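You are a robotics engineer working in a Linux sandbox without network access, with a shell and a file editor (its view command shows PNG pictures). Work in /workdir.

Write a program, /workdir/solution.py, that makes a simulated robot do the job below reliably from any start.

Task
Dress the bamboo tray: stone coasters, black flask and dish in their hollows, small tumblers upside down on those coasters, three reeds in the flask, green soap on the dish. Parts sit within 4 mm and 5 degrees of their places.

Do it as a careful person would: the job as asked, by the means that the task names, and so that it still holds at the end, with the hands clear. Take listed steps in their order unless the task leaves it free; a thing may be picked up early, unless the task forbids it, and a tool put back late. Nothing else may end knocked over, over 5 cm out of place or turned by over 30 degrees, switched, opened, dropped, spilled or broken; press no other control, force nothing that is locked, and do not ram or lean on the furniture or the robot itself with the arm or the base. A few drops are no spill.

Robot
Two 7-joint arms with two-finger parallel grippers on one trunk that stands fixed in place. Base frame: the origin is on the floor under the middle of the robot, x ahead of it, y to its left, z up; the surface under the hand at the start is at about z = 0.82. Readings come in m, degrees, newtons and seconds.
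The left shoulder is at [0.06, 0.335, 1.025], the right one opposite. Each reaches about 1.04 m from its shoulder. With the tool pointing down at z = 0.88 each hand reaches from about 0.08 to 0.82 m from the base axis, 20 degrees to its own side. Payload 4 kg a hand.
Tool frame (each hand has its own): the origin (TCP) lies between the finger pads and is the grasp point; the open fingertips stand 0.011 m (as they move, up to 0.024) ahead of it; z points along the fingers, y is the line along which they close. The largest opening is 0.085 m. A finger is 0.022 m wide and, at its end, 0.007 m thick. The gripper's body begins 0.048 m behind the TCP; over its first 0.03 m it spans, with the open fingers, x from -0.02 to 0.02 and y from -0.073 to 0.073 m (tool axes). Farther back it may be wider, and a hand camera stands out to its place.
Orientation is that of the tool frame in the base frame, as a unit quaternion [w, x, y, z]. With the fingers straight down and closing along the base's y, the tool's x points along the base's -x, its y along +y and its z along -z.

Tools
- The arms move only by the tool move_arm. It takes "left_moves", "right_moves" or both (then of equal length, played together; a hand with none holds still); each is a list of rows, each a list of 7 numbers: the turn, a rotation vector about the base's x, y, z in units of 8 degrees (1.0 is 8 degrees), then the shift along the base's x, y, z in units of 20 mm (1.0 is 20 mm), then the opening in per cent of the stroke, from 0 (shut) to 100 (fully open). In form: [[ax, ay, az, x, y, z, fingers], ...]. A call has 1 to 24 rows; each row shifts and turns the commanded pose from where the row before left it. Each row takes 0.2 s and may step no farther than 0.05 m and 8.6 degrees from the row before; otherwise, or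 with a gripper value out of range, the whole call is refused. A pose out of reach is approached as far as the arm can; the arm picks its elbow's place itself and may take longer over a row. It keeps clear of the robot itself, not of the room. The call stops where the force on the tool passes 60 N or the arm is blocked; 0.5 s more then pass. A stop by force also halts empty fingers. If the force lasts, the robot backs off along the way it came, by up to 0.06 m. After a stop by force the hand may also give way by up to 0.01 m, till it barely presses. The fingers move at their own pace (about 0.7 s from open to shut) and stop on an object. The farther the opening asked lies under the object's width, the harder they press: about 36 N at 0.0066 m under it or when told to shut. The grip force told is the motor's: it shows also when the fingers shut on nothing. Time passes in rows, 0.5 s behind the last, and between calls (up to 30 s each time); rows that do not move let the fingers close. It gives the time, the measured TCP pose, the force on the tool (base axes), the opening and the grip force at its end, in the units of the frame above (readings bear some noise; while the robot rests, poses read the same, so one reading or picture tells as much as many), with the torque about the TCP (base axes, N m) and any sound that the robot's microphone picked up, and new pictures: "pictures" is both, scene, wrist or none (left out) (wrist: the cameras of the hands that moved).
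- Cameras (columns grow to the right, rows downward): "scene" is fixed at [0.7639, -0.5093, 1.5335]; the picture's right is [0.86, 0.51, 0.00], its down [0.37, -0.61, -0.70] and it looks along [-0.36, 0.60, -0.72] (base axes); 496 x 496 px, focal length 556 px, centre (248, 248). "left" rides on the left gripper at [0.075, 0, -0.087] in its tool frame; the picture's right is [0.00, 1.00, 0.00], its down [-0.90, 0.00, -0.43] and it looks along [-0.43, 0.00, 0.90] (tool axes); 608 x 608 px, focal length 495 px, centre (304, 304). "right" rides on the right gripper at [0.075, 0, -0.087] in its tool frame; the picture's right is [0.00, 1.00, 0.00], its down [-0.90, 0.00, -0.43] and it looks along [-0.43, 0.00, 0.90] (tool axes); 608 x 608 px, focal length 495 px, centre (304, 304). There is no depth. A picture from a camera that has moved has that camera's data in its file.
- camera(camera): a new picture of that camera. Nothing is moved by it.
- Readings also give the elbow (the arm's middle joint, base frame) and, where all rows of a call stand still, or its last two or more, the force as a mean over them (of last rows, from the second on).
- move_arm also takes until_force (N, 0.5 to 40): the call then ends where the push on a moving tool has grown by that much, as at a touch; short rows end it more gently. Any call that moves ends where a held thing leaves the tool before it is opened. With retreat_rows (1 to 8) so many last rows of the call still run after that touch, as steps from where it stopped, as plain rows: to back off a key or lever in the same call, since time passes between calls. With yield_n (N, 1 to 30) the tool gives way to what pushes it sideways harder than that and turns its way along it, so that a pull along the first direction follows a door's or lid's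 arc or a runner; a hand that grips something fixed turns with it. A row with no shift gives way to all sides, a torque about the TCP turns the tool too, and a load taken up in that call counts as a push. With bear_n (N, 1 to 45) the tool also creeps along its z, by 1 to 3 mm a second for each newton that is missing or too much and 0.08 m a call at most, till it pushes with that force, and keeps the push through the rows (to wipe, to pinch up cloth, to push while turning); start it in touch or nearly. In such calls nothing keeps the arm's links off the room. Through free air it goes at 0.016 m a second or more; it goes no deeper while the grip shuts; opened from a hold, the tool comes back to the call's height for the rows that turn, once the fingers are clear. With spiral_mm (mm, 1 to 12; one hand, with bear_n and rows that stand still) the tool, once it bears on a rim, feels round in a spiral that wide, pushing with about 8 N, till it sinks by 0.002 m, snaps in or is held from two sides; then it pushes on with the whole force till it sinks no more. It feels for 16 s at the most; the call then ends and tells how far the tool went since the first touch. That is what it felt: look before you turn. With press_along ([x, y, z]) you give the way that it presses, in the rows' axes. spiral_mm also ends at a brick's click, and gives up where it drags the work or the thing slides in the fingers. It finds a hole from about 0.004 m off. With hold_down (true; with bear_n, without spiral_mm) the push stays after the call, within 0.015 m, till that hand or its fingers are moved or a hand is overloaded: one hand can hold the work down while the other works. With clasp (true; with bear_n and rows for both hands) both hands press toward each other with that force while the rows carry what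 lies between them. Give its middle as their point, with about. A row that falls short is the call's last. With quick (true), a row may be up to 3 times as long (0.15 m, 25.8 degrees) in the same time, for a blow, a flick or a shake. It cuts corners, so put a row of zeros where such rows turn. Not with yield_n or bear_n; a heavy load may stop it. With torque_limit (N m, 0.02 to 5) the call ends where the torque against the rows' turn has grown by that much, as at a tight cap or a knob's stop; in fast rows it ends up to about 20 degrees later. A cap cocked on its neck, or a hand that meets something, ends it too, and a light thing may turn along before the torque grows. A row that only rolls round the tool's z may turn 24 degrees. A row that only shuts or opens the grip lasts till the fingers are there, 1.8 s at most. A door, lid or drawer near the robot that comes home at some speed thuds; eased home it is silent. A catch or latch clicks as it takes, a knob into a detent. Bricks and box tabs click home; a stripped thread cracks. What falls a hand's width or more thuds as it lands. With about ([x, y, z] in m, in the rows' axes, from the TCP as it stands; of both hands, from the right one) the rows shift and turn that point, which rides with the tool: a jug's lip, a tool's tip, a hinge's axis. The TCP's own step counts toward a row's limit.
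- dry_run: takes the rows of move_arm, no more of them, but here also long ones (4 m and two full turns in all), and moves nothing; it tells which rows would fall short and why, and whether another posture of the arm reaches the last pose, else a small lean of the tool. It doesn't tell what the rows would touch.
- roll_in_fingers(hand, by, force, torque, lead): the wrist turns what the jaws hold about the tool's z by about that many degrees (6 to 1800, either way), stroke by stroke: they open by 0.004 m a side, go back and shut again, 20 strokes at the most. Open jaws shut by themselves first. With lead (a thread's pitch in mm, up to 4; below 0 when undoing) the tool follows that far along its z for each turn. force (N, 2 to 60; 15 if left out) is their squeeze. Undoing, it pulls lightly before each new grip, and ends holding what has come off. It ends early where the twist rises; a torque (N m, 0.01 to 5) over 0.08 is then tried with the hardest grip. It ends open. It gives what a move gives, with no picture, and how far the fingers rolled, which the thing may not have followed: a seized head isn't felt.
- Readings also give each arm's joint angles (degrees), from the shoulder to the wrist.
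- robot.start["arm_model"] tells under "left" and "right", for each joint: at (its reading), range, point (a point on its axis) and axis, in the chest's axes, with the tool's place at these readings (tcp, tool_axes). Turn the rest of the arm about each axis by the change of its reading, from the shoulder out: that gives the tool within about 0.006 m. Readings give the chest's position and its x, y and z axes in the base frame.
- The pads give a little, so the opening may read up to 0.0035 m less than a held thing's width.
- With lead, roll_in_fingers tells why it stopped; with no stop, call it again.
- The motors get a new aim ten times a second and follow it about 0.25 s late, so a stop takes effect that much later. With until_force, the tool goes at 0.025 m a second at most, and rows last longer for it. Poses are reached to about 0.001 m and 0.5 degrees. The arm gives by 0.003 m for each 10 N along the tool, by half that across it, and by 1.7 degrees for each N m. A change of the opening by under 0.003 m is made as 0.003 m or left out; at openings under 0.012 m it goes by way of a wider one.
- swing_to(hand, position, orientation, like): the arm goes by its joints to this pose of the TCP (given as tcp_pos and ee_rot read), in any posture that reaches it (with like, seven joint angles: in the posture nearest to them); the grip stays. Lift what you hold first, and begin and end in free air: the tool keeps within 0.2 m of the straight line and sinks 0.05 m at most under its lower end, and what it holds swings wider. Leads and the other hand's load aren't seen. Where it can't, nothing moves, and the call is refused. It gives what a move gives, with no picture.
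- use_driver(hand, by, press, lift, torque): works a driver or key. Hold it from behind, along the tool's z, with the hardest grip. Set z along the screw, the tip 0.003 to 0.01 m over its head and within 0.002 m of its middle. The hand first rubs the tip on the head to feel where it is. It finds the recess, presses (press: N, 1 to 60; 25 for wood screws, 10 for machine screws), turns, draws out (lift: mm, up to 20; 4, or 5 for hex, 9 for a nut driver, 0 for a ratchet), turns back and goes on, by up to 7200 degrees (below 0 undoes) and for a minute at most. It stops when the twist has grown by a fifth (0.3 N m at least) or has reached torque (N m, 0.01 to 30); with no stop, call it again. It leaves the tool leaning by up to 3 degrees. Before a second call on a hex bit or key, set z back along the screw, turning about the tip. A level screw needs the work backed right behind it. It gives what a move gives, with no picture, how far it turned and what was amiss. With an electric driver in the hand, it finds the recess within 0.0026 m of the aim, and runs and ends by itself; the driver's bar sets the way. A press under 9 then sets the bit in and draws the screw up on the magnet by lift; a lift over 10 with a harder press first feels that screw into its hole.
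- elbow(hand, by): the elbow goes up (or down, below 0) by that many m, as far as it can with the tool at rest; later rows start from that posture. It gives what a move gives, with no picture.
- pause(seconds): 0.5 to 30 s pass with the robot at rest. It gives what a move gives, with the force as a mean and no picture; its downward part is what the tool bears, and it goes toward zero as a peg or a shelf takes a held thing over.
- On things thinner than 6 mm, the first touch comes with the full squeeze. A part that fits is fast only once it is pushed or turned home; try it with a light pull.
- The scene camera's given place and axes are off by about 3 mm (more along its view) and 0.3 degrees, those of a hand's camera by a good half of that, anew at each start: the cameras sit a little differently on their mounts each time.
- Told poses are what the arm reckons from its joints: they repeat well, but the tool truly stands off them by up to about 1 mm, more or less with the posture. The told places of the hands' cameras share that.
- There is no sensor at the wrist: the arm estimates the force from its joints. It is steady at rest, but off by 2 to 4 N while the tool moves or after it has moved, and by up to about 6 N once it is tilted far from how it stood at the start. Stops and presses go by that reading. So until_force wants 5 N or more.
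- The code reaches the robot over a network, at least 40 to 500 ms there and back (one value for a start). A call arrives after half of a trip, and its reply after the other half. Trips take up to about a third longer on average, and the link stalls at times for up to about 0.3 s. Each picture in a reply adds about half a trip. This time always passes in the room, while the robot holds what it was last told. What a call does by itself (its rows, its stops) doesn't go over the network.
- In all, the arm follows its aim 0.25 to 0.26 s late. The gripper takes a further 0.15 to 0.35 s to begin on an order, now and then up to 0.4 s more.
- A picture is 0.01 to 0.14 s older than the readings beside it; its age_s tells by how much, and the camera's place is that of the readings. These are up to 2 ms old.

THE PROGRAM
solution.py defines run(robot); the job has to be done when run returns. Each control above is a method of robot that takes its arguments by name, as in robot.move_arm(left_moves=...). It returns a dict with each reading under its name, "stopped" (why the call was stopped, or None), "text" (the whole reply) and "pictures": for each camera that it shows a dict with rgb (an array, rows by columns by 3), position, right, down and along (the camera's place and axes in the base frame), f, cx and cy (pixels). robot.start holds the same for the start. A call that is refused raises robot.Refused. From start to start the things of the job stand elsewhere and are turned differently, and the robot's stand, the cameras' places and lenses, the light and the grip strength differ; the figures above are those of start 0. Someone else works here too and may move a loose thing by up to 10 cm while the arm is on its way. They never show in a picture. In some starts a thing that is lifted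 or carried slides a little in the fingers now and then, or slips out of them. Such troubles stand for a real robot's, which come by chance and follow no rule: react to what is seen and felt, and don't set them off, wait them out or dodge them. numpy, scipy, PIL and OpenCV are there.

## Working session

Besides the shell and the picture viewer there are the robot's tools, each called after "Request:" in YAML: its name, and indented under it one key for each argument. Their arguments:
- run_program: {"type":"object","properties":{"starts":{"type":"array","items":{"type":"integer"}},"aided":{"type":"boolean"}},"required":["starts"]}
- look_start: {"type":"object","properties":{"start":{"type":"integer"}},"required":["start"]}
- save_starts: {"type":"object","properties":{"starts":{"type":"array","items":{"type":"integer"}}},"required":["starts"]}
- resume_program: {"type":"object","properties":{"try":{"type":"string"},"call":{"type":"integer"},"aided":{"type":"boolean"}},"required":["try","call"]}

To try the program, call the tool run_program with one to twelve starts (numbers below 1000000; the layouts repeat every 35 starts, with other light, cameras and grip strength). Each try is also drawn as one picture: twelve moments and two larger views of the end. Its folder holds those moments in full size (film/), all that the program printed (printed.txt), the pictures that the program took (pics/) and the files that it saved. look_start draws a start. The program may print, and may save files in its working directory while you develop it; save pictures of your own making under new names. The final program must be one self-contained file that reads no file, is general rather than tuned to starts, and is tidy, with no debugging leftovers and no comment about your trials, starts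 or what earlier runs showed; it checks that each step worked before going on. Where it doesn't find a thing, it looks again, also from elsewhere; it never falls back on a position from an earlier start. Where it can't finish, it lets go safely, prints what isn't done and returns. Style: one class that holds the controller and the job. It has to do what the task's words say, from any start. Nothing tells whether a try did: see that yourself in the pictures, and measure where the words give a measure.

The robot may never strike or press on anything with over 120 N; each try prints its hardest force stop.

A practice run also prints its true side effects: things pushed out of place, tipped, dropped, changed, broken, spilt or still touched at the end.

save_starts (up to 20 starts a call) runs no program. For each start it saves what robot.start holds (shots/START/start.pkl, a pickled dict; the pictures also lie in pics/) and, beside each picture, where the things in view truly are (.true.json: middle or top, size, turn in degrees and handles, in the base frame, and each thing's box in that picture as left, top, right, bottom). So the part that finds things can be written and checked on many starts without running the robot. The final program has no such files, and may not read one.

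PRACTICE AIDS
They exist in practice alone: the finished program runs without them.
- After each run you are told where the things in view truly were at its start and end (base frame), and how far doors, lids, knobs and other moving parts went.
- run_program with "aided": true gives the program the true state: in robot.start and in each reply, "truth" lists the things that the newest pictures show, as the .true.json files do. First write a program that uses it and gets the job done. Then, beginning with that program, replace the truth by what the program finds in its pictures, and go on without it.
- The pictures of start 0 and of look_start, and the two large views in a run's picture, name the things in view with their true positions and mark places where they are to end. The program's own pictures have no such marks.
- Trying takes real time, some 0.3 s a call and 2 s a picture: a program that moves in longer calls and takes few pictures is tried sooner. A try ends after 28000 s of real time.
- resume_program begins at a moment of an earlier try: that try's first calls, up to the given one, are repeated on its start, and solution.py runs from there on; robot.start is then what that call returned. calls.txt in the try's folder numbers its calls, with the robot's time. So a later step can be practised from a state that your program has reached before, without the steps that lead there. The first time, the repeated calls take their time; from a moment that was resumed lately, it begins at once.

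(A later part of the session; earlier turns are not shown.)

Request:
run_program:
  starts: [0,1]
  aided: true

```text
start 0: the program ran to its end; ended at 685 s after 338 calls; force stops 0; side effects: none; picture: runs/010_start0/film.png
truly, at the start (base frame, m): bamboo tray middle [0.633, 0.066, 0.827], turned -91.0 degrees; stone coaster middle [0.436, 0.251, 0.825], turned -154.0 degrees; small tumbler middle [0.558, 0.298, 0.859], turned 80.0 degrees; stone coaster middle [0.515, 0.134, 0.825], turned -101.0 degrees; small tumbler middle [0.394, 0.046, 0.859], turned 103.0 degrees; scent flask middle [0.503, 0.023, 0.855], turned -69.0 degrees; thick reed middle [0.518, -0.083, 0.911], turned -95.0 degrees; thick reed middle [0.515, -0.115, 0.911], turned -95.0 degrees; thick reed middle [0.512, -0.147, 0.911], turned -95.0 degrees; small dish middle [0.422, -0.083, 0.827], turned -81.0 degrees; soap cake middle [0.499, -0.259, 0.828], turned 176.0 degrees; reed stand middle [0.517, -0.117, 0.837], turned -95.0 degrees; hair dryer middle [0.786, 0.345, 0.857], turned -90.0 degrees; paper coaster middle [0.755, 0.022, 0.82], turned -103.0 degrees; reed diffuser middle [0.8, 0.135, 0.862], turned -90.0 degrees; drinking glass middle [0.583, -0.492, 0.864], turned -83.0 degrees
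truly, at the end (base frame, m): bamboo tray middle [0.637, 0.063, 0.827], turned -91.0 degrees; stone coaster middle [0.64, 0.104, 0.836], turned -158.0 degrees; small tumbler middle [0.642, 0.191, 0.881], turned -7.0 degrees; stone coaster middle [0.639, 0.189, 0.836], turned -147.0 degrees; small tumbler middle [0.394, 0.046, 0.859], turned 103.0 degrees; scent flask middle [0.637, 0.021, 0.866], turned -91.0 degrees; thick reed middle [0.637, 0.021, 0.931], turned -16.0 degrees; thick reed middle [0.636, 0.001, 0.931], turned -20.0 degrees; thick reed middle [0.638, 0.041, 0.931], turned -61.0 degrees; small dish middle [0.634, -0.064, 0.838], turned -91.0 degrees; soap cake middle [0.635, -0.064, 0.851], turned 145.0 degrees; drinking glass middle [0.583, -0.492, 0.864], turned -83.0 degrees; sponge middle [0.69, 0.57, 0.836]
truly, parts that move: hair dryer switch slides from 0 (shut) to 16 (open) mm: -0 at the start, -0 to -0 on the way, -0 at the end; bamboo box drawer slides from 0 (shut) to 150 (open) mm: 0 at the start, 0 to 0 on the way, 0 at the end
Not done: a coaster is not in its place.
Not done: a tumbler is not in its place.
Not done: a reed is not in its place.

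start 1: the program ran to its end; ended at 511 s after 250 calls; force stops 0; side effects: none; picture: runs/010_start1/film.png
truly, at the start (base frame, m): bamboo tray middle [0.774, -0.041, 0.827], turned -91.0 degrees; stone coaster middle [0.673, 0.105, 0.825], turned -90.0 degrees; small tumbler middle [0.595, 0.1, 0.859], turned 97.0 degrees; stone coaster middle [0.636, 0.011, 0.825], turned -83.0 degrees; small tumbler middle [0.61, 0.189, 0.859], turned -88.0 degrees; scent flask middle [0.66, -0.091, 0.855], turned -75.0 degrees; thick reed middle [0.666, -0.161, 0.911], turned -85.0 degrees; thick reed middle [0.669, -0.192, 0.911], turned -85.0 degrees; thick reed middle [0.671, -0.224, 0.911], turned -85.0 degrees; small dish middle [0.584, -0.171, 0.827], turned -99.0 degrees; soap cake middle [0.574, -0.274, 0.828], turned 158.0 degrees; reed stand middle [0.671, -0.194, 0.837], turned -85.0 degrees
truly, at the end (base frame, m): bamboo tray middle [0.789, -0.035, 0.827], turned -96.0 degrees; stone coaster middle [0.801, 0.092, 0.836], turned -112.0 degrees; small tumbler middle [0.595, 0.1, 0.859], turned 97.0 degrees; stone coaster middle [0.793, 0.006, 0.836], turned -103.0 degrees; small tumbler middle [0.61, 0.189, 0.859], turned -88.0 degrees; scent flask middle [0.784, -0.077, 0.866], turned -96.0 degrees; thick reed middle [0.666, -0.16, 0.911], turned -85.0 degrees; thick reed middle [0.737, -0.041, 0.837], turned 91.0 degrees; thick reed middle [0.671, -0.224, 0.911], turned -85.0 degrees; small dish middle [0.776, -0.16, 0.838], turned -95.0 degrees; paper coaster middle [0.905, -0.078, 0.82], turned -103.0 degrees; reed stand middle [0.671, -0.194, 0.837], turned -85.0 degrees; reed diffuser middle [0.95, 0.035, 0.862], turned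 -90.0 degrees; paper coaster middle [0.915, -0.202, 0.82], turned -111.0 degrees; hair dryer middle [0.936, 0.245, 0.857], turned -90.0 degrees
Not done: a coaster is not in its place.
Not done: a coaster is not in its place.
Not done: a tumbler is not in its place.
Not done: a tumbler is not in its place.
Not done: a reed is not in its place.
Not done: a reed is not in its place.
Not done: a reed is not in its place.
Not done: a soap is not in its place.
```

```bash
cd /workdir; wc -l dev/p*.py dev/tail.py; cat dev/p1_head.py
```

```text
  257 dev/p1_head.py
  232 dev/p2_vision.py
  261 dev/p3_motion.py
  281 dev/p4_job.py
   36 dev/pf.py
  119 dev/tail.py
 1186 total
"""Dresses the bamboo tray with coasters, flask, dish, upturned tumblers, reeds and soap.

Things are found by fitting their edges to the pictures of the hand cameras. Grasps and
paths are chosen for reach and clearance. Every step is checked and redone if it failed.
Lengths are in metres; poses are 4 x 4 transforms, a thing's with its origin under its middle.
"""
from itertools import product
from types import SimpleNamespace as Record

import cv2
import numpy as np
from scipy import ndimage
from scipy.spatial.transform import Rotation


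# ---------------------------------------------------------------- geometry

UP = np.array([0.0, 0.0, 1.0])


def frame(position=(0, 0, 0), rotation=None):
    pose = np.eye(4)
    pose[:3, 3] = position
    if rotation is not None:
        pose[:3, :3] = rotation
    return pose


def turn(axis, degrees):
    return frame(rotation=Rotation.from_euler(axis, degrees, degrees=True).as_matrix())


def raised(pose, height):
    return frame(height * UP) @ pose


def inverse(pose):
    return np.linalg.inv(pose)


def carried(pose, points):
    """Points of a frame (or of several frames), told in the parent frame."""
    points = np.asarray(points, float)
    if points.ndim == 1:
        return pose[..., :3, :3] @ points + pose[..., :3, 3]
    return points @ np.swapaxes(pose[..., :3, :3], -1, -2) + pose[..., None, :3, 3]


def twisted(pose, twist):
    """The pose shifted by twist[:3] and turned about its own origin by twist[3:], in the parent's axes."""
    return frame(pose[:3, 3] + twist[:3], Rotation.from_rotvec(twist[3:]).as_matrix() @ pose[:3, :3])


def twist_between(start, end):
    return np.r_[end[:3, 3] - start[:3, 3], Rotation.from_matrix(end[:3, :3] @ start[:3, :3].T).as_rotvec()]


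def length(vectors):
    return np.linalg.norm(vectors, axis=-1)


def unit(vectors):
    return vectors / (length(vectors)[..., None] + 1e-12)


def angle(first, second, about=None):
    """Degrees from one direction to another, with a sign if an axis is given."""
    normal = np.cross(first, second)
    sine = length(normal) if about is None else (normal * about).sum(-1)
    return np.degrees(np.arctan2(sine, (first * second).sum(-1)))


def ring(half_x, half_y, corner, z, x=0.0):
    """Corners of a level rectangle with rounded corners; a circle if these take it all."""
    steps = 12 if corner >= half_y else 3 if corner else 0
    angles = (np.arange(4)[:, None] + np.linspace(0, 1, steps + 1)) * np.pi / 2
    signs = np.array([[1, 1], [-1, 1], [-1, -1], [1, -1]])[:, None]
    points = signs * [half_x - corner, half_y - corner] + corner * np.stack([np.cos(angles), np.sin(angles)], -1)
    points = (points[:, :-1] if corner >= half_y else points).reshape(-1, 2)
    return np.c_[points + [x, 0], np.full(len(points), z)]


def circle(radius, z, x=0.0):
    return ring(radius, radius, radius, z, x)


def body_edges(rings, sharp, ribbed=False):
    """Edges of the body spanned by rings, as rows of start, end, two face normals and sharpness."""
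    rings = np.array(rings)
    ahead = np.roll(rings, -1, 1)
    cap = np.broadcast_to(UP, (1,) + rings.shape[1:])
    sides = unit(np.cross(ahead[:-1] - rings[:-1], rings[1:] - rings[:-1]))
    faces = np.concatenate([-cap, sides, cap])
    ones = np.ones(rings.shape[:2] + (1,))
    around = np.concatenate([rings, ahead, faces[:-1], faces[1:], ones * np.reshape(sharp, (-1, 1, 1))], -1)
    upward = np.concatenate([rings[:-1], rings[1:], sides, np.roll(sides, 1, 1), ones[1:] * ribbed], -1)
    return np.vstack([around.reshape(-1, 13), upward.reshape(-1, 13)])


def box_edges(half_x, half_y, height):
    return body_edges([ring(half_x - 0.0005, half_y - 0.0005, 0, 0), ring(half_x, half_y, 0, height)], [1, 1], True)


def round_edges(profile, sharp=(0, 0, 0, 0)):
    return body_edges([circle(radius, z) for radius, z in profile], sharp)


def disc_edges(radius, height, bevel):
    return round_edges([(radius - bevel, 0), (radius, bevel), (radius, height - bevel), (radius - bevel, height)])


def face_edges(outline):
    """Edges of an outline on an upward face."""
    up = np.broadcast_to(UP, outline.shape)
    return np.c_[outline, np.roll(outline, -1, 0), up, up, np.ones(len(outline))]


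def solid(pose, half, is_round=False):
    """A box or cylinder about the origin of a frame."""
    return Record(pose=pose, half=np.asarray(half, float), is_round=is_round)


def distance(body, points):
    """How far points lie outside a solid; negative within it."""
    local = (points - body.pose[:3, 3]) @ body.pose[:3, :3]
    beyond = np.abs(local) - body.half
    if body.is_round:
        beyond = np.stack([length(local[..., :2]) - body.half[0], beyond[..., 2]], -1)
    return length(np.maximum(beyond, 0)) + np.minimum(beyond.max(-1), 0)


def hides(body, eye, points):
    """Which of the points a solid hides from an eye."""
    start = (eye - body.pose[:3, 3]) @ body.pose[:3, :3]
    rays = unit(points - eye) @ body.pose[:3, :3] + 1e-9
    crossings = np.stack([(-body.half - start) / rays, (body.half - start) / rays])
    enter, leave = crossings.min(0).max(1), crossings.max(0).min(1)
    if body.is_round:
        square, half_slope = (rays[:, :2] ** 2).sum(1), rays[:, :2] @ start[:2]
        root = np.sqrt(np.maximum(half_slope ** 2 - square * (start[:2] @ start[:2] - body.half[0] ** 2), 0))
        enter, leave = np.maximum(enter, (-half_slope - root) / square), np.minimum(leave, (root - half_slope) / square)
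    return (enter < leave) & (leave > 0) & (enter < length(points - eye) - 0.0025)


# ---------------------------------------------------------------- the things

def shape(half, edges, repeat, grip=0.0, tint=None, falls=()):
    """A kind of thing: half its size, its edges, the turn that leaves it alike, how deep it is gripped, its tint.

    A tint bounds the logarithms of red over green and blue over green, against those of the
    counter. What has none is clear glass.
    """
    return Record(half=np.array(half), edges=np.vstack(edges), repeat=repeat, is_round=repeat < 90,
                  grip=grip, tint=tint, proof=0.3 if tint is None else 0.42,
                  rests=[np.eye(4), *(turn(*fall) for fall in falls)])


COUNTER = 0.82
COASTER_HOLLOWS, FLASK_HOLLOW, DISH_HOLLOW = (-0.126, -0.042), 0.042, 0.126
FLASK_HOLES, STAND_HOLES = ((0.0, 0.0), (-0.016, -5.5), (0.016, 5.5)), (-0.032, 0.0, 0.032)
TRAY_DEPTH, DISH_DEPTH, FLASK_DEPTH, STAND_DEPTH = 0.003, 0.004, 0.064, 0.028

SHAPES = {
    "tray": shape((0.17, 0.048, 0.007), [
        box_edges(0.1699, 0.0479, 0.014),
        *(face_edges(circle(0.0338, 0.014, x)) for x in COASTER_HOLLOWS),
        face_edges(ring(0.0288, 0.0198, 0, 0.014, FLASK_HOLLOW)),
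        face_edges(ring(0.0298, 0.0398, 0, 0.014, DISH_HOLLOW))], 360, tint=((0.0, 0.8), (-3.0, -0.3))),
    "stand": shape((0.046, 0.022, 0.017), [box_edges(0.046, 0.022, 0.034)], 180, tint=((-0.15, 0.5), (-0.7, 0.0))),
    "coaster": shape((0.032, 0.032, 0.0055), [disc_edges(0.0319, 0.011, 0.0009)], 1,
                     grip=0.0063, tint=((-0.5, 0.1), (-0.15, 0.6))),
    "flask": shape((0.027, 0.018, 0.035), [
        body_edges([ring(0.0267, 0.0177, 0.002, 0), ring(0.0262, 0.0172, 0.002, 0.0616)], [0, 1]),
        body_edges([ring(0.024, 0.0141, 0.002, 0.0616), ring(0.0236, 0.0137, 0.0015, 0.0697)], [1, 1]),
        *(face_edges(circle(0.0048, 0.07, x)) for x in (-0.0164, 0, 0.0164))], 180,
        grip=0.032, tint=((-0.5, 0.5), (-0.7, 0.6)), falls=[("x", 90), ("y", 90)]),
    "dish": shape((0.028, 0.038, 0.0075), [box_edges(0.0278, 0.0378, 0.015), face_edges(circle(0.0233, 0.015))], 180,
                  grip=0.0103, tint=((0.1, 0.9), (-4.0, -0.5)), falls=[("x", 180)]),
    "soap": shape((0.021, 0.021, 0.0085), [disc_edges(0.0209, 0.017, 0.0015)], 1,
                  grip=0.0105, tint=((-0.8, -0.1), (-0.45, 0.15))),
    "tumbler": shape((0.0278, 0.0278, 0.039), [
        round_edges([(0.0246, 0), (0.0267, 0.03), (0.0278, 0.06), (0.0278, 0.0775)], [0, 0, 0, 1]),
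        round_edges([(0.0223, 0.014), (0.0242, 0.038), (0.0253, 0.0775)], [0, 0, 1])], 1, grip=0.024,
        falls=[("x", 180), ("y", 92.5)]),
    "reed": shape((0.003, 0.003, 0.085), [round_edges([(0.003, 0), (0.003, 0.17)], [0, 1])], 1,
                  grip=0.018, tint=((-0.3, 0.5), (-0.9, 0.2)), falls=[("y", 90)]),
}


# ---------------------------------------------------------------- the robot

SIDES = {"left": 1, "right": -1}
STROKE = 0.0853
REACH = 40
UPPER_ARM, FOREARM, WRIST = 0.4208, 0.3143, 0.3095
PAD_HALF_WIDTH, PAD_LENGTH = 0.011, 0.0375
PAD = np.array(list(product(np.linspace(-1, 1, 23) * PAD_HALF_WIDTH, [0], np.linspace(-PAD_LENGTH, 0, 38))))
LEANS = (-25, -15, 0, 10, 18, 25, 32, 40, 50, 60, 70)
TAKE_GAP, PUT_GAP, SQUEEZE = 0.016, 0.008, 0.012
CRUISE = 0.92
# The least, the range of ease and the most: of each joint, of the wrist's span and of its level part.
POSTURE_BOUNDS = np.array([
    (-100, -60, 60, 100), (-35, -5, 80, 100), (-2, -1, 1, 2), (0, 10, 118, 138), (-140, -90, 90, 140),
    (15, 35, 95, 112), (-160, -60, 60, 160), (0.2, 0.3, 0.67, 0.724), (0.15, 0.25, 0.7, 0.8)])
MOUNT = frame((0.075, 0, -0.087), Rotation.from_euler("zy", (90, -25.475), degrees=True).as_matrix())


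def pointing(position, heading, lean):
    """A tool that points down, with its camera toward a heading and leaning that way."""
    return frame(position) @ turn("z", heading) @ turn("y", -lean) @ turn("x", 180)


def fingertip(opening):
    """How far the fingertips stand ahead of the tool's origin."""
    return np.sqrt(0.0575 ** 2 - (opening / 2 - 0.0057) ** 2) - 0.0324


def finger_solids(tool, opening):
    tip, half = fingertip(opening), opening / 2
    parts = [(0.004, 0.0195, (0.0118, 0.0044, 0.02)), (0.009, 0.027, (0.009, 0.005, 0.021)),
             (0.018, 0.057, (0.02, 0.018, 0.019))]
    return [solid(tool @ frame((0, side * (half + out), tip - back)), size)
            for side in (1, -1) for out, back, size in parts]


def pad_edges(opening):
    """Edges of the finger pads that a hand's own camera sees."""
    tip, x, edges = fingertip(opening), PAD_HALF_WIDTH, []
    root, bend = tip - PAD_LENGTH, tip - 0.005
    for side in (1, -1):
        inner, layer, outer, near, far = side * (opening / 2 + np.array([0, 0.0015, 0.0066, 0.002, 0.0059]))
        for start, end in [((x, outer, root + 0.002), (x, outer, bend)), ((x, layer, root + 0.001), (x, layer, bend)),
                           ((x, near, root), (x, far, root)),
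                           ((x - 0.00117, near, tip - 0.00179), (x - 0.00117, far, tip - 0.00179)),
                           ((x - 0.005, inner, tip), (0.005 - x, inner, tip)),
                           ((-x, inner, bend), (-x, inner, root + 0.012))]:
            edges.append(np.r_[start, end, -UP, -UP, 1])
    return np.array(edges)


def hand_spheres(opening):
    """Middles and radii of spheres that fill a hand and its wrist."""
    tip, half, swing = fingertip(opening), opening / 2, np.radians(37 - 44 * opening / STROKE)
    knuckle = np.array([half + 0.0255, tip - 0.051])
    lever = np.array([0.0306 + 0.032 * np.cos(swing), -0.0845 + 0.032 * np.sin(swing)])
    finger = [(x, half + 0.0033, tip - back, 0.0033)
              for x in (-0.0077, 0, 0.0077) for back in (0.0033, 0.011, 0.02, 0.031)]
    finger += [(x, half + 0.007, tip - back, 0.005) for x in (-0.003, 0.003) for back in (0.012, 0.022, 0.032)]
    finger += [(x, *point, 0.008) for x in (-0.006, 0.006)
               for point in [(half + 0.014, tip - 0.043), *np.linspace(knuckle, lever, 3)]]
    finger += [(x, *point, 0.008) for x in (-0.012, 0.012)
               for point in np.linspace((half + 0.0075, tip - 0.0445), (0.0132, -0.079), 3)]
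    body = [(0, y, -0.072, 0.027) for y in (-0.02, 0, 0.02)] + [(0.08, 0, -0.1, 0.024)]
    body += [(0, 0, z, 0.046) for z in np.arange(-0.105, -0.33, -0.03)]
    body += [(0.058, y, -0.151, 0.026) for y in (-0.028, 0, 0.028)]
    body += [(-0.035, y, z, 0.021) for y in (-0.015, 0.015) for z in (-0.092, -0.112)]
    return np.vstack([finger, np.multiply(finger, (1, -1, 1, 1)), body])
```

```bash
cd /workdir; cat dev/p2_vision.py
```

```text
class TrayDresser:
    """Controls both arms and does the job."""

    def __init__(self, robot):
        self.robot = robot
        self.readings = robot.start
        self.tools = {hand: self.told_tool(hand) for hand in SIDES}
        self.openings = dict.fromkeys(SIDES, STROKE)
        self.mounts = dict.fromkeys(SIDES, MOUNT)
        self.counter_colours = {}
        self.things = []
        self.unseen_zones = []
        self.grips = {}
        self.scatter = np.vstack([np.zeros(6), np.random.default_rng(0).uniform(-2, 2, (299, 6))])

    # ------------------------------------------------------------ pictures

    def view(self, hand):
        """The picture that came with the newest readings."""
        picture = self.readings["pictures"][hand]
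        image = picture["rgb"].astype(np.float32)
        slope = ndimage.gaussian_filter(image, (1, 1, 0), order=(0, 1, 0))
        tool, opening = self.told_tool(hand), self.readings[hand + "_gripper_width"]
        blockers = finger_solids(tool, opening)
        if hand in self.grips:
            blockers.append(self.body(self.grips[hand].thing))
        return Record(hand=hand, image=image, grain=np.median(length(slope)) + 0.05, tool=tool, opening=opening,
                      pose=tool @ self.mounts[hand], focal=picture["f"], blockers=blockers,
                      centre=np.array([picture["cx"], picture["cy"]]) - 0.5)

    @staticmethod
    def project(view, points):
        """Pixels and depths of points."""
        local = (points - view.pose[:3, 3]) @ view.pose[:3, :3]
        depth = np.maximum(local[..., 2], 0.01)
        return view.centre + view.focal * local[..., :2] / depth[..., None], depth

    def visible(self, view, points, blockers):
        pixels, _ = self.project(view, points)
        seen = (np.abs(pixels - view.centre) < view.centre - 4).all(1)
        for body in blockers:
            if seen.any():
                seen[seen] = ~hides(body, view.pose[:3, 3], points[seen])
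        return seen

    @staticmethod
    def outline(edges, pose, eye, is_clear):
        """Starts and ends of those edges that stand out to an eye."""
        sight = carried(inverse(pose), eye) - edges[:, :3]
        first, second = (sight * edges[:, 6:9]).sum(1) > 0, (sight * edges[:, 9:12]).sum(1) > 0
        edges = edges[(first != second) | ((edges[:, 12] > 0) & (first | second | is_clear))]
        return carried(pose, edges[:, :3]), carried(pose, edges[:, 3:6])

    def edge_cues(self, view, edges, pose, anchor, blockers=(), is_clear=False):
        """For points along the edges: pixels moved per twist of the anchor, and the contrast across the edge."""
        starts, ends = self.outline(edges, pose, view.pose[:3, 3], is_clear)
        (first, near), (last, far) = self.project(view, starts), self.project(view, ends)
        spans = np.minimum(length(last - first), 2000) + 1e-6
        marks = np.arange(1.0, spans.sum(), np.clip(spans.sum() / 300, 2, 5))
        index = np.searchsorted(np.cumsum(spans), marks)
        part = 1 - (np.cumsum(spans)[index] - marks) / spans[index]
        part = part * near[index] / (part * near[index] + (1 - part) * far[index])
        points = starts[index] + part[:, None] * (ends - starts)[index]
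        seen = self.visible(view, points, blockers)
        points, along = points[seen], unit(last - first)[index[seen]]
        offsets = np.arange(-REACH - 3.5, REACH + 3.6, 0.5)
        if not len(points):
            return np.zeros((0, 6)), np.zeros((0, len(offsets) - 12))
        pixels, depth = self.project(view, points)
        across = along[:, ::-1] * (1, -1)
        pull = np.c_[view.focal * across, -((pixels - view.centre) * across).sum(1)] / depth[:, None]
        pull = pull @ view.pose[:3, :3].T @ anchor[:3, :3]
        lines = pixels[:, None] + offsets[:, None] * across[:, None]
        colours = sum(cv2.remap(view.image, (lines + step * along[:, None]).astype(np.float32), None,
                                cv2.INTER_LINEAR, borderMode=cv2.BORDER_REPLICATE) for step in (-1, 0, 1)) / 3
        contrast = 2 * length(ndimage.gaussian_filter1d(colours, 2, axis=1, order=1)) / view.grain
        return np.c_[pull, np.cross(carried(inverse(anchor), points), pull)], contrast[:, 6:-6]

    @staticmethod
    def crests(contrast):
        """How surely each step across an edge is a crest of the contrast, and that crest's offset in pixels."""
        before, peak, after = contrast[:, :-2], contrast[:, 1:-1], contrast[:, 2:]
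        sureness = (peak >= before) * (peak > after) * peak ** 4 / (peak ** 4 + 4.0 ** 4)
        finer = np.clip((after - before) / (2 * peak - before - after + 1e-9), -1, 1) / 4
        return sureness, np.arange(-REACH, REACH + 0.1, 0.5) + finer

    def align(self, cues, spread):
        """The twist that lays edges on the pictures, and the share of them that is then borne out.

        cues(twist) gives the edge cues; spread holds the doubt in each part of the twist.
        Many trial twists climb to the nearest crests, and the best one is kept.
        """
        spread, twist = np.array(spread) + 1e-7, np.zeros(6)
        for count, scale, windows in ((300, 1, (4, 2.5, 1.5, 1)), (40, 0.3, (2, 1.4, 1)), (1, 0, (1, 0.8))):
            pulls, contrast = cues(twist)
            if len(pulls) < 12:
                return twist, 0.0
            sureness, offsets = self.crests(contrast)
            squares = (pulls[:, :, None] * pulls[:, None]).reshape(-1, 36)
            trials = self.scatter[:count] * spread * scale
            for window in windows:
                mass, moment = (ndimage.gaussian_filter1d(part, 2 * window, mode="constant") * 5 * window
                                for part in (sureness, sureness * offsets))
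                for _ in range(3):
                    steps = np.round(2 * (trials @ pulls.T + REACH)).astype(int).clip(0, 4 * REACH)
                    steps = np.arange(len(pulls)), steps
                    weights, aims = np.minimum(mass[steps], 1), moment[steps] / (mass[steps] + 1e-9)
                    normal = (weights @ squares).reshape(-1, 6, 6) + np.diag(4 / spread ** 2)
                    drive = (weights * aims) @ pulls - 4 * twist / spread ** 2
                    trials = np.linalg.solve(normal, drive[..., None])[..., 0]
            best = np.argmax(weights.mean(1) - 0.004 * length((twist + trials) / spread) ** 2)
            twist = twist + trials[best]
        return twist, weights.mean()

    def calibrate(self, hand, views):
        """Finds where a hand's camera truly sits from how it sees the finger pads."""
        def cues(twist):
            found = [self.edge_cues(view, pad_edges(view.opening), view.tool @ frame(twist[:3]), view.tool)
                     for view in views]
            return map(np.vstack, zip(*found))

        twist, _ = self.align(cues, (0.002, 0.002, 0.004, 0, 0, 0))
        self.mounts[hand] = frame(-twist[:3]) @ self.mounts[hand]
        for view in views:
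            view.pose = view.tool @ self.mounts[hand]
        pixels = np.vstack([view.image[:350:8, ::8].reshape(-1, 3) for view in views])
        self.counter_colours[hand] = np.median(pixels[pixels[:, 1] > np.median(pixels[:, 1])], 0)

    def fit(self, thing, views, spread, anchor=None, guess=None):
        """A thing's pose in the views and how well they bear it out. The spread is in mm and degrees."""
        guess = thing.pose if guess is None else guess
        anchor = frame(guess[:3, 3]) if anchor is None else anchor
        is_clear = thing.shape.tint is None
        others = [self.body(other) for other in self.things if other not in (thing, thing.base) and other.is_known]

        def moved(twist):
            return anchor @ twisted(np.eye(4), twist) @ inverse(anchor) @ guess

        def cues(twist):
            pose = moved(twist)
            itself = [] if is_clear else [self.body(thing, pose, -0.0008)]
            found = [self.edge_cues(view, thing.shape.edges, pose, anchor, others + itself + (
                view.blockers[:6] if self.holder(thing) else view.blockers), is_clear) for view in views]
            return map(np.vstack, zip(*found))

        twist, support = self.align(cues, np.r_[np.multiply(spread[:3], 0.001), np.radians(spread[3:])])
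        return moved(twist), support

    def has_tint(self, thing, pose, views):
        """Whether the views show the thing's own colour at a pose."""
        if thing.shape.tint is None:
            return True
        points = carried(pose, (self.scatter[:60, :3] * 0.3 + UP) * thing.shape.half)
        colours = []
        for view in views:
            pixels = self.project(view, points[self.visible(view, points, view.blockers)])[0].round().astype(int)
            colours += list((view.image[pixels[:, 1], pixels[:, 0]] + 4) / (self.counter_colours[view.hand] + 4))
        if not colours:
            return False
        red, green, blue = np.median(np.log(colours), 0)
        return all(low < value < high for value, (low, high) in zip((red - green, blue - green), thing.shape.tint))

    def edge_map(self, views, corner, size):
        """Edges on a level plane in cells of 1.5 mm, each a complex number with twice its normal's angle."""
        grid = corner + 0.0015 * np.stack([*np.meshgrid(*map(np.arange, size)), np.zeros(size[::-1])], -1)
        total, count = np.zeros(size[::-1], complex), np.zeros(size[::-1])
        for view in views:
            pixels = self.project(view, grid)[0].astype(np.float32)
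            free = np.ones(view.image.shape[:2], np.uint8)
            for body in view.blockers:
                corners = carried(body.pose, body.half * list(product((-1, 1), repeat=3)))
                cv2.fillConvexPoly(free, cv2.convexHull(self.project(view, corners)[0].astype(np.int32)), 0)
            free = cv2.erode(cv2.remap(free, pixels, None, cv2.INTER_NEAREST), np.ones((3, 3), np.uint8))
            flat = cv2.remap(cv2.GaussianBlur(view.image, (0, 0), 0.7), pixels, None, cv2.INTER_LINEAR)
            slope = (cv2.Sobel(flat, -1, 1, 0) + 1j * cv2.Sobel(flat, -1, 0, 1)) / 8
            edges = (slope ** 2).sum(2)
            total += free * edges / (np.abs(edges) + (5 * view.grain) ** 2)
            count += free
        return total / (count + 0.5)

    def sightings(self, thing, rest, views, low, high, count):
        """The likeliest poses, between two corners of the counter, of a thing that is turned from a rest pose."""
        starts, ends = self.outline(thing.shape.edges, rest, 100 * UP, False)
        upper = (starts[:, 2] + ends[:, 2]) / 2 > self.body(thing, rest).pose[2, 3] - 0.003
        starts, ends = starts[upper], ends[upper]
        pieces = np.ceil(length(ends - starts) / 0.0005).astype(int)
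        points = np.vstack([np.linspace(*line, endpoint=False) for line in zip(starts, ends, pieces)])
        normals = np.repeat(-np.exp(2j * np.arctan2(*(ends - starts).T[1::-1])), pieces)
        radius = length(points[:, :2]).max()
        corner = np.r_[np.subtract(low, radius), np.median(points[:, 2])]
        edges = self.edge_map(views, corner, tuple(((np.subtract(high, low) + 2 * radius) / 0.0015).astype(int)))
        shrink = 1 + int(radius / 0.07)
        cell, middle = 0.0015 * shrink, int(radius / 0.0015 / shrink) + 2
        parts = [cv2.resize(part, None, fx=1 / shrink, fy=1 / shrink, interpolation=cv2.INTER_AREA)
                 for part in (edges.real, edges.imag)]
        repeat = thing.shape.repeat if abs(rest[2, 2]) > 0.9 else 360
        yaws, scores = np.arange(0, np.radians(repeat), 2 * cell / radius), []
        for yaw in yaws:
            cells = (points[:, 0] + 1j * points[:, 1]) * np.exp(1j * yaw) / cell + middle * (1 + 1j)
            kernel = np.zeros((2 * middle + 1,) * 2, complex)
            np.add.at(kernel, (cells.imag.round().astype(int), cells.real.round().astype(int)), normals)
            kernel *= np.exp(2j * yaw) / len(points)
            scores.append(sum(cv2.filter2D(part.astype(np.float32), -1, weights, borderType=cv2.BORDER_CONSTANT)
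                              for part, weights in zip(parts, (kernel.real, kernel.imag))))
        best = np.max(scores, 0)
        rows, columns = np.nonzero(best == ndimage.maximum_filter(best, 9))
        order = np.argsort(-best[rows, columns])[:count]
        return [frame((*corner[:2] + cell * np.array([column, row]) + (cell - 0.0015) / 2, 0))
                @ turn("z", np.degrees(yaws[np.argmax([score[row, column] for score in scores])])) @ rest
                for row, column in zip(rows[order], columns[order])]

    # ------------------------------------------------------------ the world

    @staticmethod
    def body(thing, pose=None, margin=0.0):
        pose = thing.pose if pose is None else pose
        return solid(pose @ frame(thing.shape.half[2] * UP), thing.shape.half + margin, thing.shape.is_round)

    def holder(self, thing):
        return next((hand for hand, grip in self.grips.items() if grip.thing is thing), None)

    def told_tool(self, hand):
        """A tool's pose in the newest readings. The camera's axes, where given, tell its turn more finely."""
        picture = (self.readings.get("pictures") or {}).get(hand)
        if picture:
            camera = Rotation.from_matrix(np.c_[picture["right"], picture["down"], picture["along"]])
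            rotation = camera.as_matrix() @ MOUNT[:3, :3].T
        else:
            rotation = Rotation.from_quat(np.roll(self.readings[hand + "_ee_rot"], -1)).as_matrix()
        return frame(self.readings[hand + "_tcp_pos"], rotation)
```

```bash
cd /workdir; cat dev/p3_motion.py
```

```text
    def known(self, kind=None):
        return [thing for thing in self.things if thing.is_known and kind in (None, thing.kind)]

    def relocate(self, thing, pose):
        """Notes a thing's new pose; what it bears goes with it."""
        change = pose @ inverse(thing.pose)
        thing.pose = pose
        for other in self.things:
            if other.base is thing:
                self.relocate(other, change @ other.pose)

    def bases(self, thing):
        """The thing and all that it stands on."""
        return [] if thing is None else [thing] + self.bases(thing.base)

    # ------------------------------------------------------------ moving

    def note(self, reply):
        self.readings = reply
        self.tools = {hand: self.told_tool(hand) for hand in SIDES}
        for hand, grip in self.grips.items():
            grip.thing.pose = self.tools[hand] @ grip.pose

    def play(self, hand, rows, **options):
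        """Sends rows of turn and shift with the hand's opening; tells whether all of them ran."""
        fingers = float(np.clip(100 * self.openings[hand] / STROKE, 0, 100))
        for first in range(0, len(rows), 24):
            moves = [[*map(float, row), fingers] for row in rows[first:first + 24]]
            self.note(self.robot.move_arm(**{hand + "_moves": moves}, **options))
            if self.readings["stopped"]:
                return False
        return True

    def move(self, hand, *poses, pace=0.03, **options):
        """Moves a tool straight through poses at a pace per row; tells whether it got there."""
        rows = []
        for start, end in zip((self.tools[hand], *poses), poses):
            twist = twist_between(start, end)
            count = 1 + int(max(length(twist[:3]) / pace, np.degrees(length(twist[3:])) / 7))
            rows += [np.r_[np.degrees(twist[3:]) / 8, twist[:3] / 0.02] / count] * count
        if not self.play(hand, rows + [np.zeros(6)], **options):
            return False
        miss = twist_between(self.tools[hand], poses[-1])
        return length(miss[:3]) < 0.004 and np.degrees(length(miss[3:])) < 2

    def feel(self, hand, pose, pace=0.0015):
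        """Moves a tool slowly and stops at a touch; tells whether the way was free."""
        return self.move(hand, pose, pace=pace, until_force=6)

    def set_fingers(self, hand, opening):
        self.openings[hand] = opening
        self.play(hand, [np.zeros(6)] * 5)

    def is_gripping(self, hand, width):
        """Whether the shut fingers stand on something about as wide as this."""
        return max(width - 0.008, 0.002) < self.readings[hand + "_gripper_width"] < width + 0.004

    def look(self, hand):
        self.play(hand, [np.zeros(6)], pictures="wrist")
        return self.view(hand)

    def travel(self, hand, goal):
        """Takes a tool to a pose by a clear way; tells whether it got there."""
        route = self.route(hand, goal)
        return route is not None and self.move(hand, *route)

    def swing(self, hand, goal):
        """Takes an empty hand to a pose high up by its joints, into the posture that the plans reckon with."""
        joints = np.multiply(self.posture(hand, goal)[:7], (-1, 1, 1, 1, SIDES[hand], 1, SIDES[hand]))
        quaternion = np.roll(Rotation.from_matrix(goal[:3, :3]).as_quat(), 1)
        self.note(self.robot.swing_to(hand=hand, position=goal[:3, 3].tolist(), orientation=quaternion.tolist(),
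                                      like=joints.tolist()))

    def park(self, hand):
        """Takes an empty hand out of the other's way."""
        goal = pointing((0.42, 0.64 * SIDES[hand], 1.18), 20 * SIDES[hand], 20)
        return length(self.tools[hand][:3, 3] - goal[:3, 3]) < 0.02 or self.travel(hand, goal)

    # ------------------------------------------------------------ planning

    @staticmethod
    def posture(hand, tools):
        """The joint angles for tool poses with the elbow straight up, then the wrist's span and its level part."""
        forward = tools[..., :3, 2]
        wrist = tools[..., :3, 3] - WRIST * forward - (0.06, 0.335 * SIDES[hand], 1.025)
        span, hinge = length(wrist)[..., None], unit(np.cross(UP, wrist))
        foot = (UPPER_ARM ** 2 - FOREARM ** 2 + span ** 2) / (2 * span)
        elbow = foot * unit(wrist) + np.sqrt(np.maximum(UPPER_ARM ** 2 - foot ** 2, 0)) * np.cross(unit(wrist), hinge)
        forearm = unit(wrist - elbow)
        bend = unit(np.cross(forearm, forward))
        heading = np.degrees(np.arctan2(wrist[..., 1], wrist[..., 0]))
        return np.stack([heading, angle(UP, elbow, hinge), 0 * heading, angle(elbow, forearm),
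                         angle(hinge, bend, forearm), angle(forearm, forward),
                         angle(bend, -tools[..., :3, 1], forward), span[..., 0], length(wrist[..., :2])], -1)

    def strain(self, hand, tools):
        """How awkward tool poses are for an arm; infinite where they are out of reach."""
        values, (least, low, high, most) = self.posture(hand, tools), POSTURE_BOUNDS.T
        excess = np.maximum(np.maximum((low - values) / (low - least), (values - high) / (most - high)), 0)
        return np.where(excess < 1, excess ** 2, np.inf).sum(-1)

    def crowding(self, points, radii, margin, extra=(), skipped=(), beneath=()):
        """How close sets of spheres come to things; infinite where they touch one."""
        def gaps(body):
            return (distance(body, points) - radii).min(-1)

        cost = sum(np.clip(1 - gaps(zone) / 0.01, 0, 3) for zone in self.unseen_zones)
        cost = np.where((points[..., 2] - radii).min(-1) < COUNTER + 0.0008, np.inf, cost)
        for body, is_beneath in [*((body, False) for body in extra),
                                 *((self.body(thing, margin=0.0015 * (thing.kind == "reed")), thing in beneath)
                                   for thing in self.known() if thing not in skipped and not self.holder(thing))]:
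            gap = gaps(body)
            cost = np.where(gap < 0.0008, np.inf, cost + (not is_beneath) * 6 * np.exp(-np.abs(gap) / margin))
        return cost

    def hand_solids(self, hand, tool=None):
        tool = self.tools[hand] if tool is None else tool
        return finger_solids(tool, self.readings[hand + "_gripper_width"]) + [
            solid(tool @ frame((0, 0, -0.21)), (0.048, 0.048, 0.15), True),
            solid(tool @ frame((0.065, 0, -0.125)), (0.04, 0.05, 0.045))]

    def route(self, hand, goal):
        """The corners of a short way to a pose that is in reach and clear of things, or None."""
        start, other = self.tools[hand], self.other(hand)
        spheres = hand_spheres(max(self.readings[hand + "_gripper_width"], self.openings[hand]))
        if hand in self.grips:
            grip = self.grips[hand]
            half, radius = grip.thing.shape.half, min(*grip.thing.shape.half, 0.012)
            filling = list(product(*(np.linspace(radius - size, size - radius, int(size / radius + 0.9)) for size in half)))
            filling = carried(grip.pose, np.add(filling, half[2] * UP))
            spheres = np.vstack([spheres, np.c_[filling, np.full(len(filling), radius)]])
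        aside = unit(np.cross(UP, goal[:3, 3] - start[:3, 3]))
        home, options = pointing((0.52, 0.3 * SIDES[hand], 1.16), 0, 20), []
        for rise, fall in product(np.arange(0, 0.22, 0.04), repeat=2):
            first, last = raised(start, rise), raised(goal, fall)
            halfway = twisted(first, twist_between(first, last) / 2)
            for middle in [home] + [frame(detour * aside) @ halfway for detour in (0, 0.1, -0.1, 0.2, -0.2)]:
                corners = np.array([start, first, middle, last, goal])
                options.append((length(np.diff(corners[:, :3, 3], axis=0)).sum(), corners))
        best, least = None, np.inf
        for way, corners in sorted(options, key=lambda option: option[0]):
            if way > least:
                break
            tools = np.array([twisted(first, twist_between(first, last) * part)
                              for first, last in zip(corners[1:3], corners[2:4]) for part in np.linspace(0, 1, 16)])
            cost = way + 0.05 * self.strain(hand, tools).max()
            if cost < least:
                cost += 0.3 * self.crowding(carried(tools, spheres[:, :3]), spheres[:, 3], 0.01,
                                            self.hand_solids(other)).max()
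            if cost < least:
                best, least = corners, cost
        return None if best is None else [end for start, end in zip(best, best[1:]) if not np.allclose(start, end)] or [goal]

    @staticmethod
    def other(hand):
        return "right" if hand == "left" else "left"

    @staticmethod
    def stance(thing, pose):
        """A frame in the middle of a thing whose z is most nearly up, and the half sizes along its axes."""
        axes, half = pose[:3, :3], thing.shape.half
        upward = int(np.argmax(np.abs(axes[2])))
        order = np.roll([0, 1, 2], 2 - upward)
        up, along = axes[:, upward] * np.sign(axes[2, upward]), axes[:, order[0]]
        if thing.shape.is_round and upward != 2:
            along, order = axes[:, 2], [2, 0, 1]
            up = unit(UP - along * along[2])
        return frame(carried(pose, half[2] * UP), np.c_[along, np.cross(up, along), up]), half[order]

    def grasps(self, thing, pose):
        """Ways to take a thing from above, each with the thing's pose and the pads' middle in the tool's frame."""
        stance, half = self.stance(thing, pose)
        is_standing = abs(pose[2, 2]) > 0.7
        depth = thing.shape.grip if is_standing else min(2 * half[2] - 0.0015, half[2] + 0.011, 0.036)
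        ways = product(range(0, 360, 15), [0]) if thing.shape.is_round and is_standing else product(
            range(0, 360, 90), (0, 0.25, -0.25, 0.5, -0.5, 0.75, -0.75))
        grasps = []
        for (heading, shift), lean in product(ways, LEANS):
            along, width = 2 * half[:2][::1 if heading % 180 == 0 else -1]
            if width < 0.078:
                tool = pointing((0, 0, 0), 0, lean)
                pad = carried(tool, PAD + (0, 0, fingertip(width)))
                touch = pad[pad[:, 2] < pad[:, 2].min() + depth].mean(0)
                offset = frame((shift * along / 2 - touch[0], 0, half[2] - depth - pad[:, 2].min()))
                grasps.append(Record(thing=thing, width=width, pivot=touch @ tool[:3, :3], cost=3 * shift ** 2,
                                     pose=inverse(stance @ turn("z", heading) @ offset @ tool) @ pose))
        return grasps

    def cruise(self, thing, pose):
        """How far above a pose a thing, or the hand that comes for it, is clear of all that is low."""
        stance, half = self.stance(thing, pose)
        return max(CRUISE - (stance[2, 3] - half[2]), 0.02)

    def difficulty(self, hand, grasps, poses, gap, rise, beneath):
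        """For each grasp and each pose of its thing, how awkward and how tight it is with the fingers ajar."""
        tools = np.array(poses) @ inverse(np.array([grasp.pose for grasp in grasps]))[:, None]
        lean = np.degrees(np.arctan2(tools[..., 2, 0], -tools[..., 2, 2]))
        cost = self.strain(hand, tools) + self.strain(hand, raised(tools, rise)) + ((lean - 20) / 30) ** 2
        cost[(np.abs(tools[..., 2, 1]) > 0.25) | (np.abs(lean - 25) > 55)] = np.inf
        widths = np.array([grasp.width for grasp in grasps])
        for width in set(widths):
            spheres = hand_spheres(min(width + gap, STROKE))
            chosen = np.isfinite(cost) & (widths == width)[:, None]
            if chosen.any():
                cost[chosen] += self.crowding(carried(tools[chosen], spheres[:, :3]), spheres[:, 3], 0.004,
                                              skipped=[grasps[0].thing], beneath=beneath)
        return cost

    def take_costs(self, hand, thing, grasps):
        rise = max(CRUISE - self.stance(thing, thing.pose)[0][2, 3], self.cruise(thing, thing.pose))
        costs = self.difficulty(hand, grasps, [thing.pose], TAKE_GAP, rise, self.bases(thing.base))[:, 0]
        return costs + [grasp.cost for grasp in grasps]

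    def put_costs(self, hand, grasps, seat):
        """For each grasp, the cost of the best way to put its thing on a seat, and the thing's spin there."""
        thing = grasps[0].thing
        spins = np.arange(0, 360, max(thing.shape.repeat, 15))
        poses = [self.seat_pose(seat, spin, seat.slack) for spin in spins]
        costs = self.difficulty(hand, grasps, poses, PUT_GAP, self.cruise(thing, poses[0]), self.bases(seat.base))
        return costs.min(1), spins[costs.argmin(1)]

    @staticmethod
    def seat_pose(seat, spin=0.0, rise=0.0):
        """A thing's pose on a seat, spun about its axis and drawn out along it."""
        pose = seat.pose if seat.base is None else seat.base.pose @ seat.pose
        return pose @ turn("z", spin) @ frame(rise * np.sign(pose[2, 2]) * UP)

    def plan_carry(self, thing, seat):
        """The best way for one hand to take a thing and put it on a seat."""
        grasps, plans = self.grasps(thing, thing.pose), []
        for hand in SIDES:
            costs = self.take_costs(hand, thing, grasps)
            usable = [grasp for grasp, cost in zip(grasps, costs) if cost < np.inf]
            if usable:
                costs = costs[costs < np.inf] + self.put_costs(hand, usable, seat)[0]
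                plans.append(Record(cost=costs.min(), hand=hand, grasp=usable[costs.argmin()], seat=seat, regrasp=None))
        return plans

    def plan_pass(self, thing, seat):
        """The best way for one hand to take a thing and turn it, and for the other to take it over and seat it."""
        grasps, regrasps, plans = self.grasps(thing, thing.pose), self.grasps(thing, self.seat_pose(seat)), []
        for hand in SIDES:
            taker, takes = self.other(hand), self.take_costs(hand, thing, grasps)
            grasp = grasps[takes.argmin()]
            puts = self.put_costs(taker, regrasps, seat)[0] + [regrasp.cost for regrasp in regrasps]
            meetings = np.array([frame((x, y, z)) @ turn("z", yaw) @ turn("x", -90 * SIDES[hand]) @ pointing((0, 0, 0), 0, 20)
                                 for x, y, z, yaw in product((0.5, 0.56), (-0.06, 0, 0.06), (1.09, 1.13), (-15, 0, 15))])
            tools = (meetings @ grasp.pose)[:, None] @ inverse(np.array([regrasp.pose for regrasp in regrasps]))
            costs = self.strain(hand, meetings)[:, None] + self.strain(taker, tools) + puts + takes.min()
            costs += 4 * (1 - np.abs(tools[..., 2, 1])) + 2 * (tools[..., 0, 0] < 0)
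            meeting, index = np.unravel_index(costs.argmin(), costs.shape)
            plans.append(Record(cost=costs.min(), hand=hand, grasp=grasp, seat=seat,
                                meeting=meetings[meeting], regrasp=regrasps[index]))
        return plans

    def plan(self, thing, seat):
        """The best next move for a thing on its way to a seat, or None."""
        is_over = thing.pose[:3, 2] @ self.seat_pose(seat)[:3, 2] < -0.7
        plans = (self.plan_pass if is_over else self.plan_carry)(thing, seat)
        return min((plan for plan in plans if plan.cost < np.inf), key=lambda plan: plan.cost, default=None)
```

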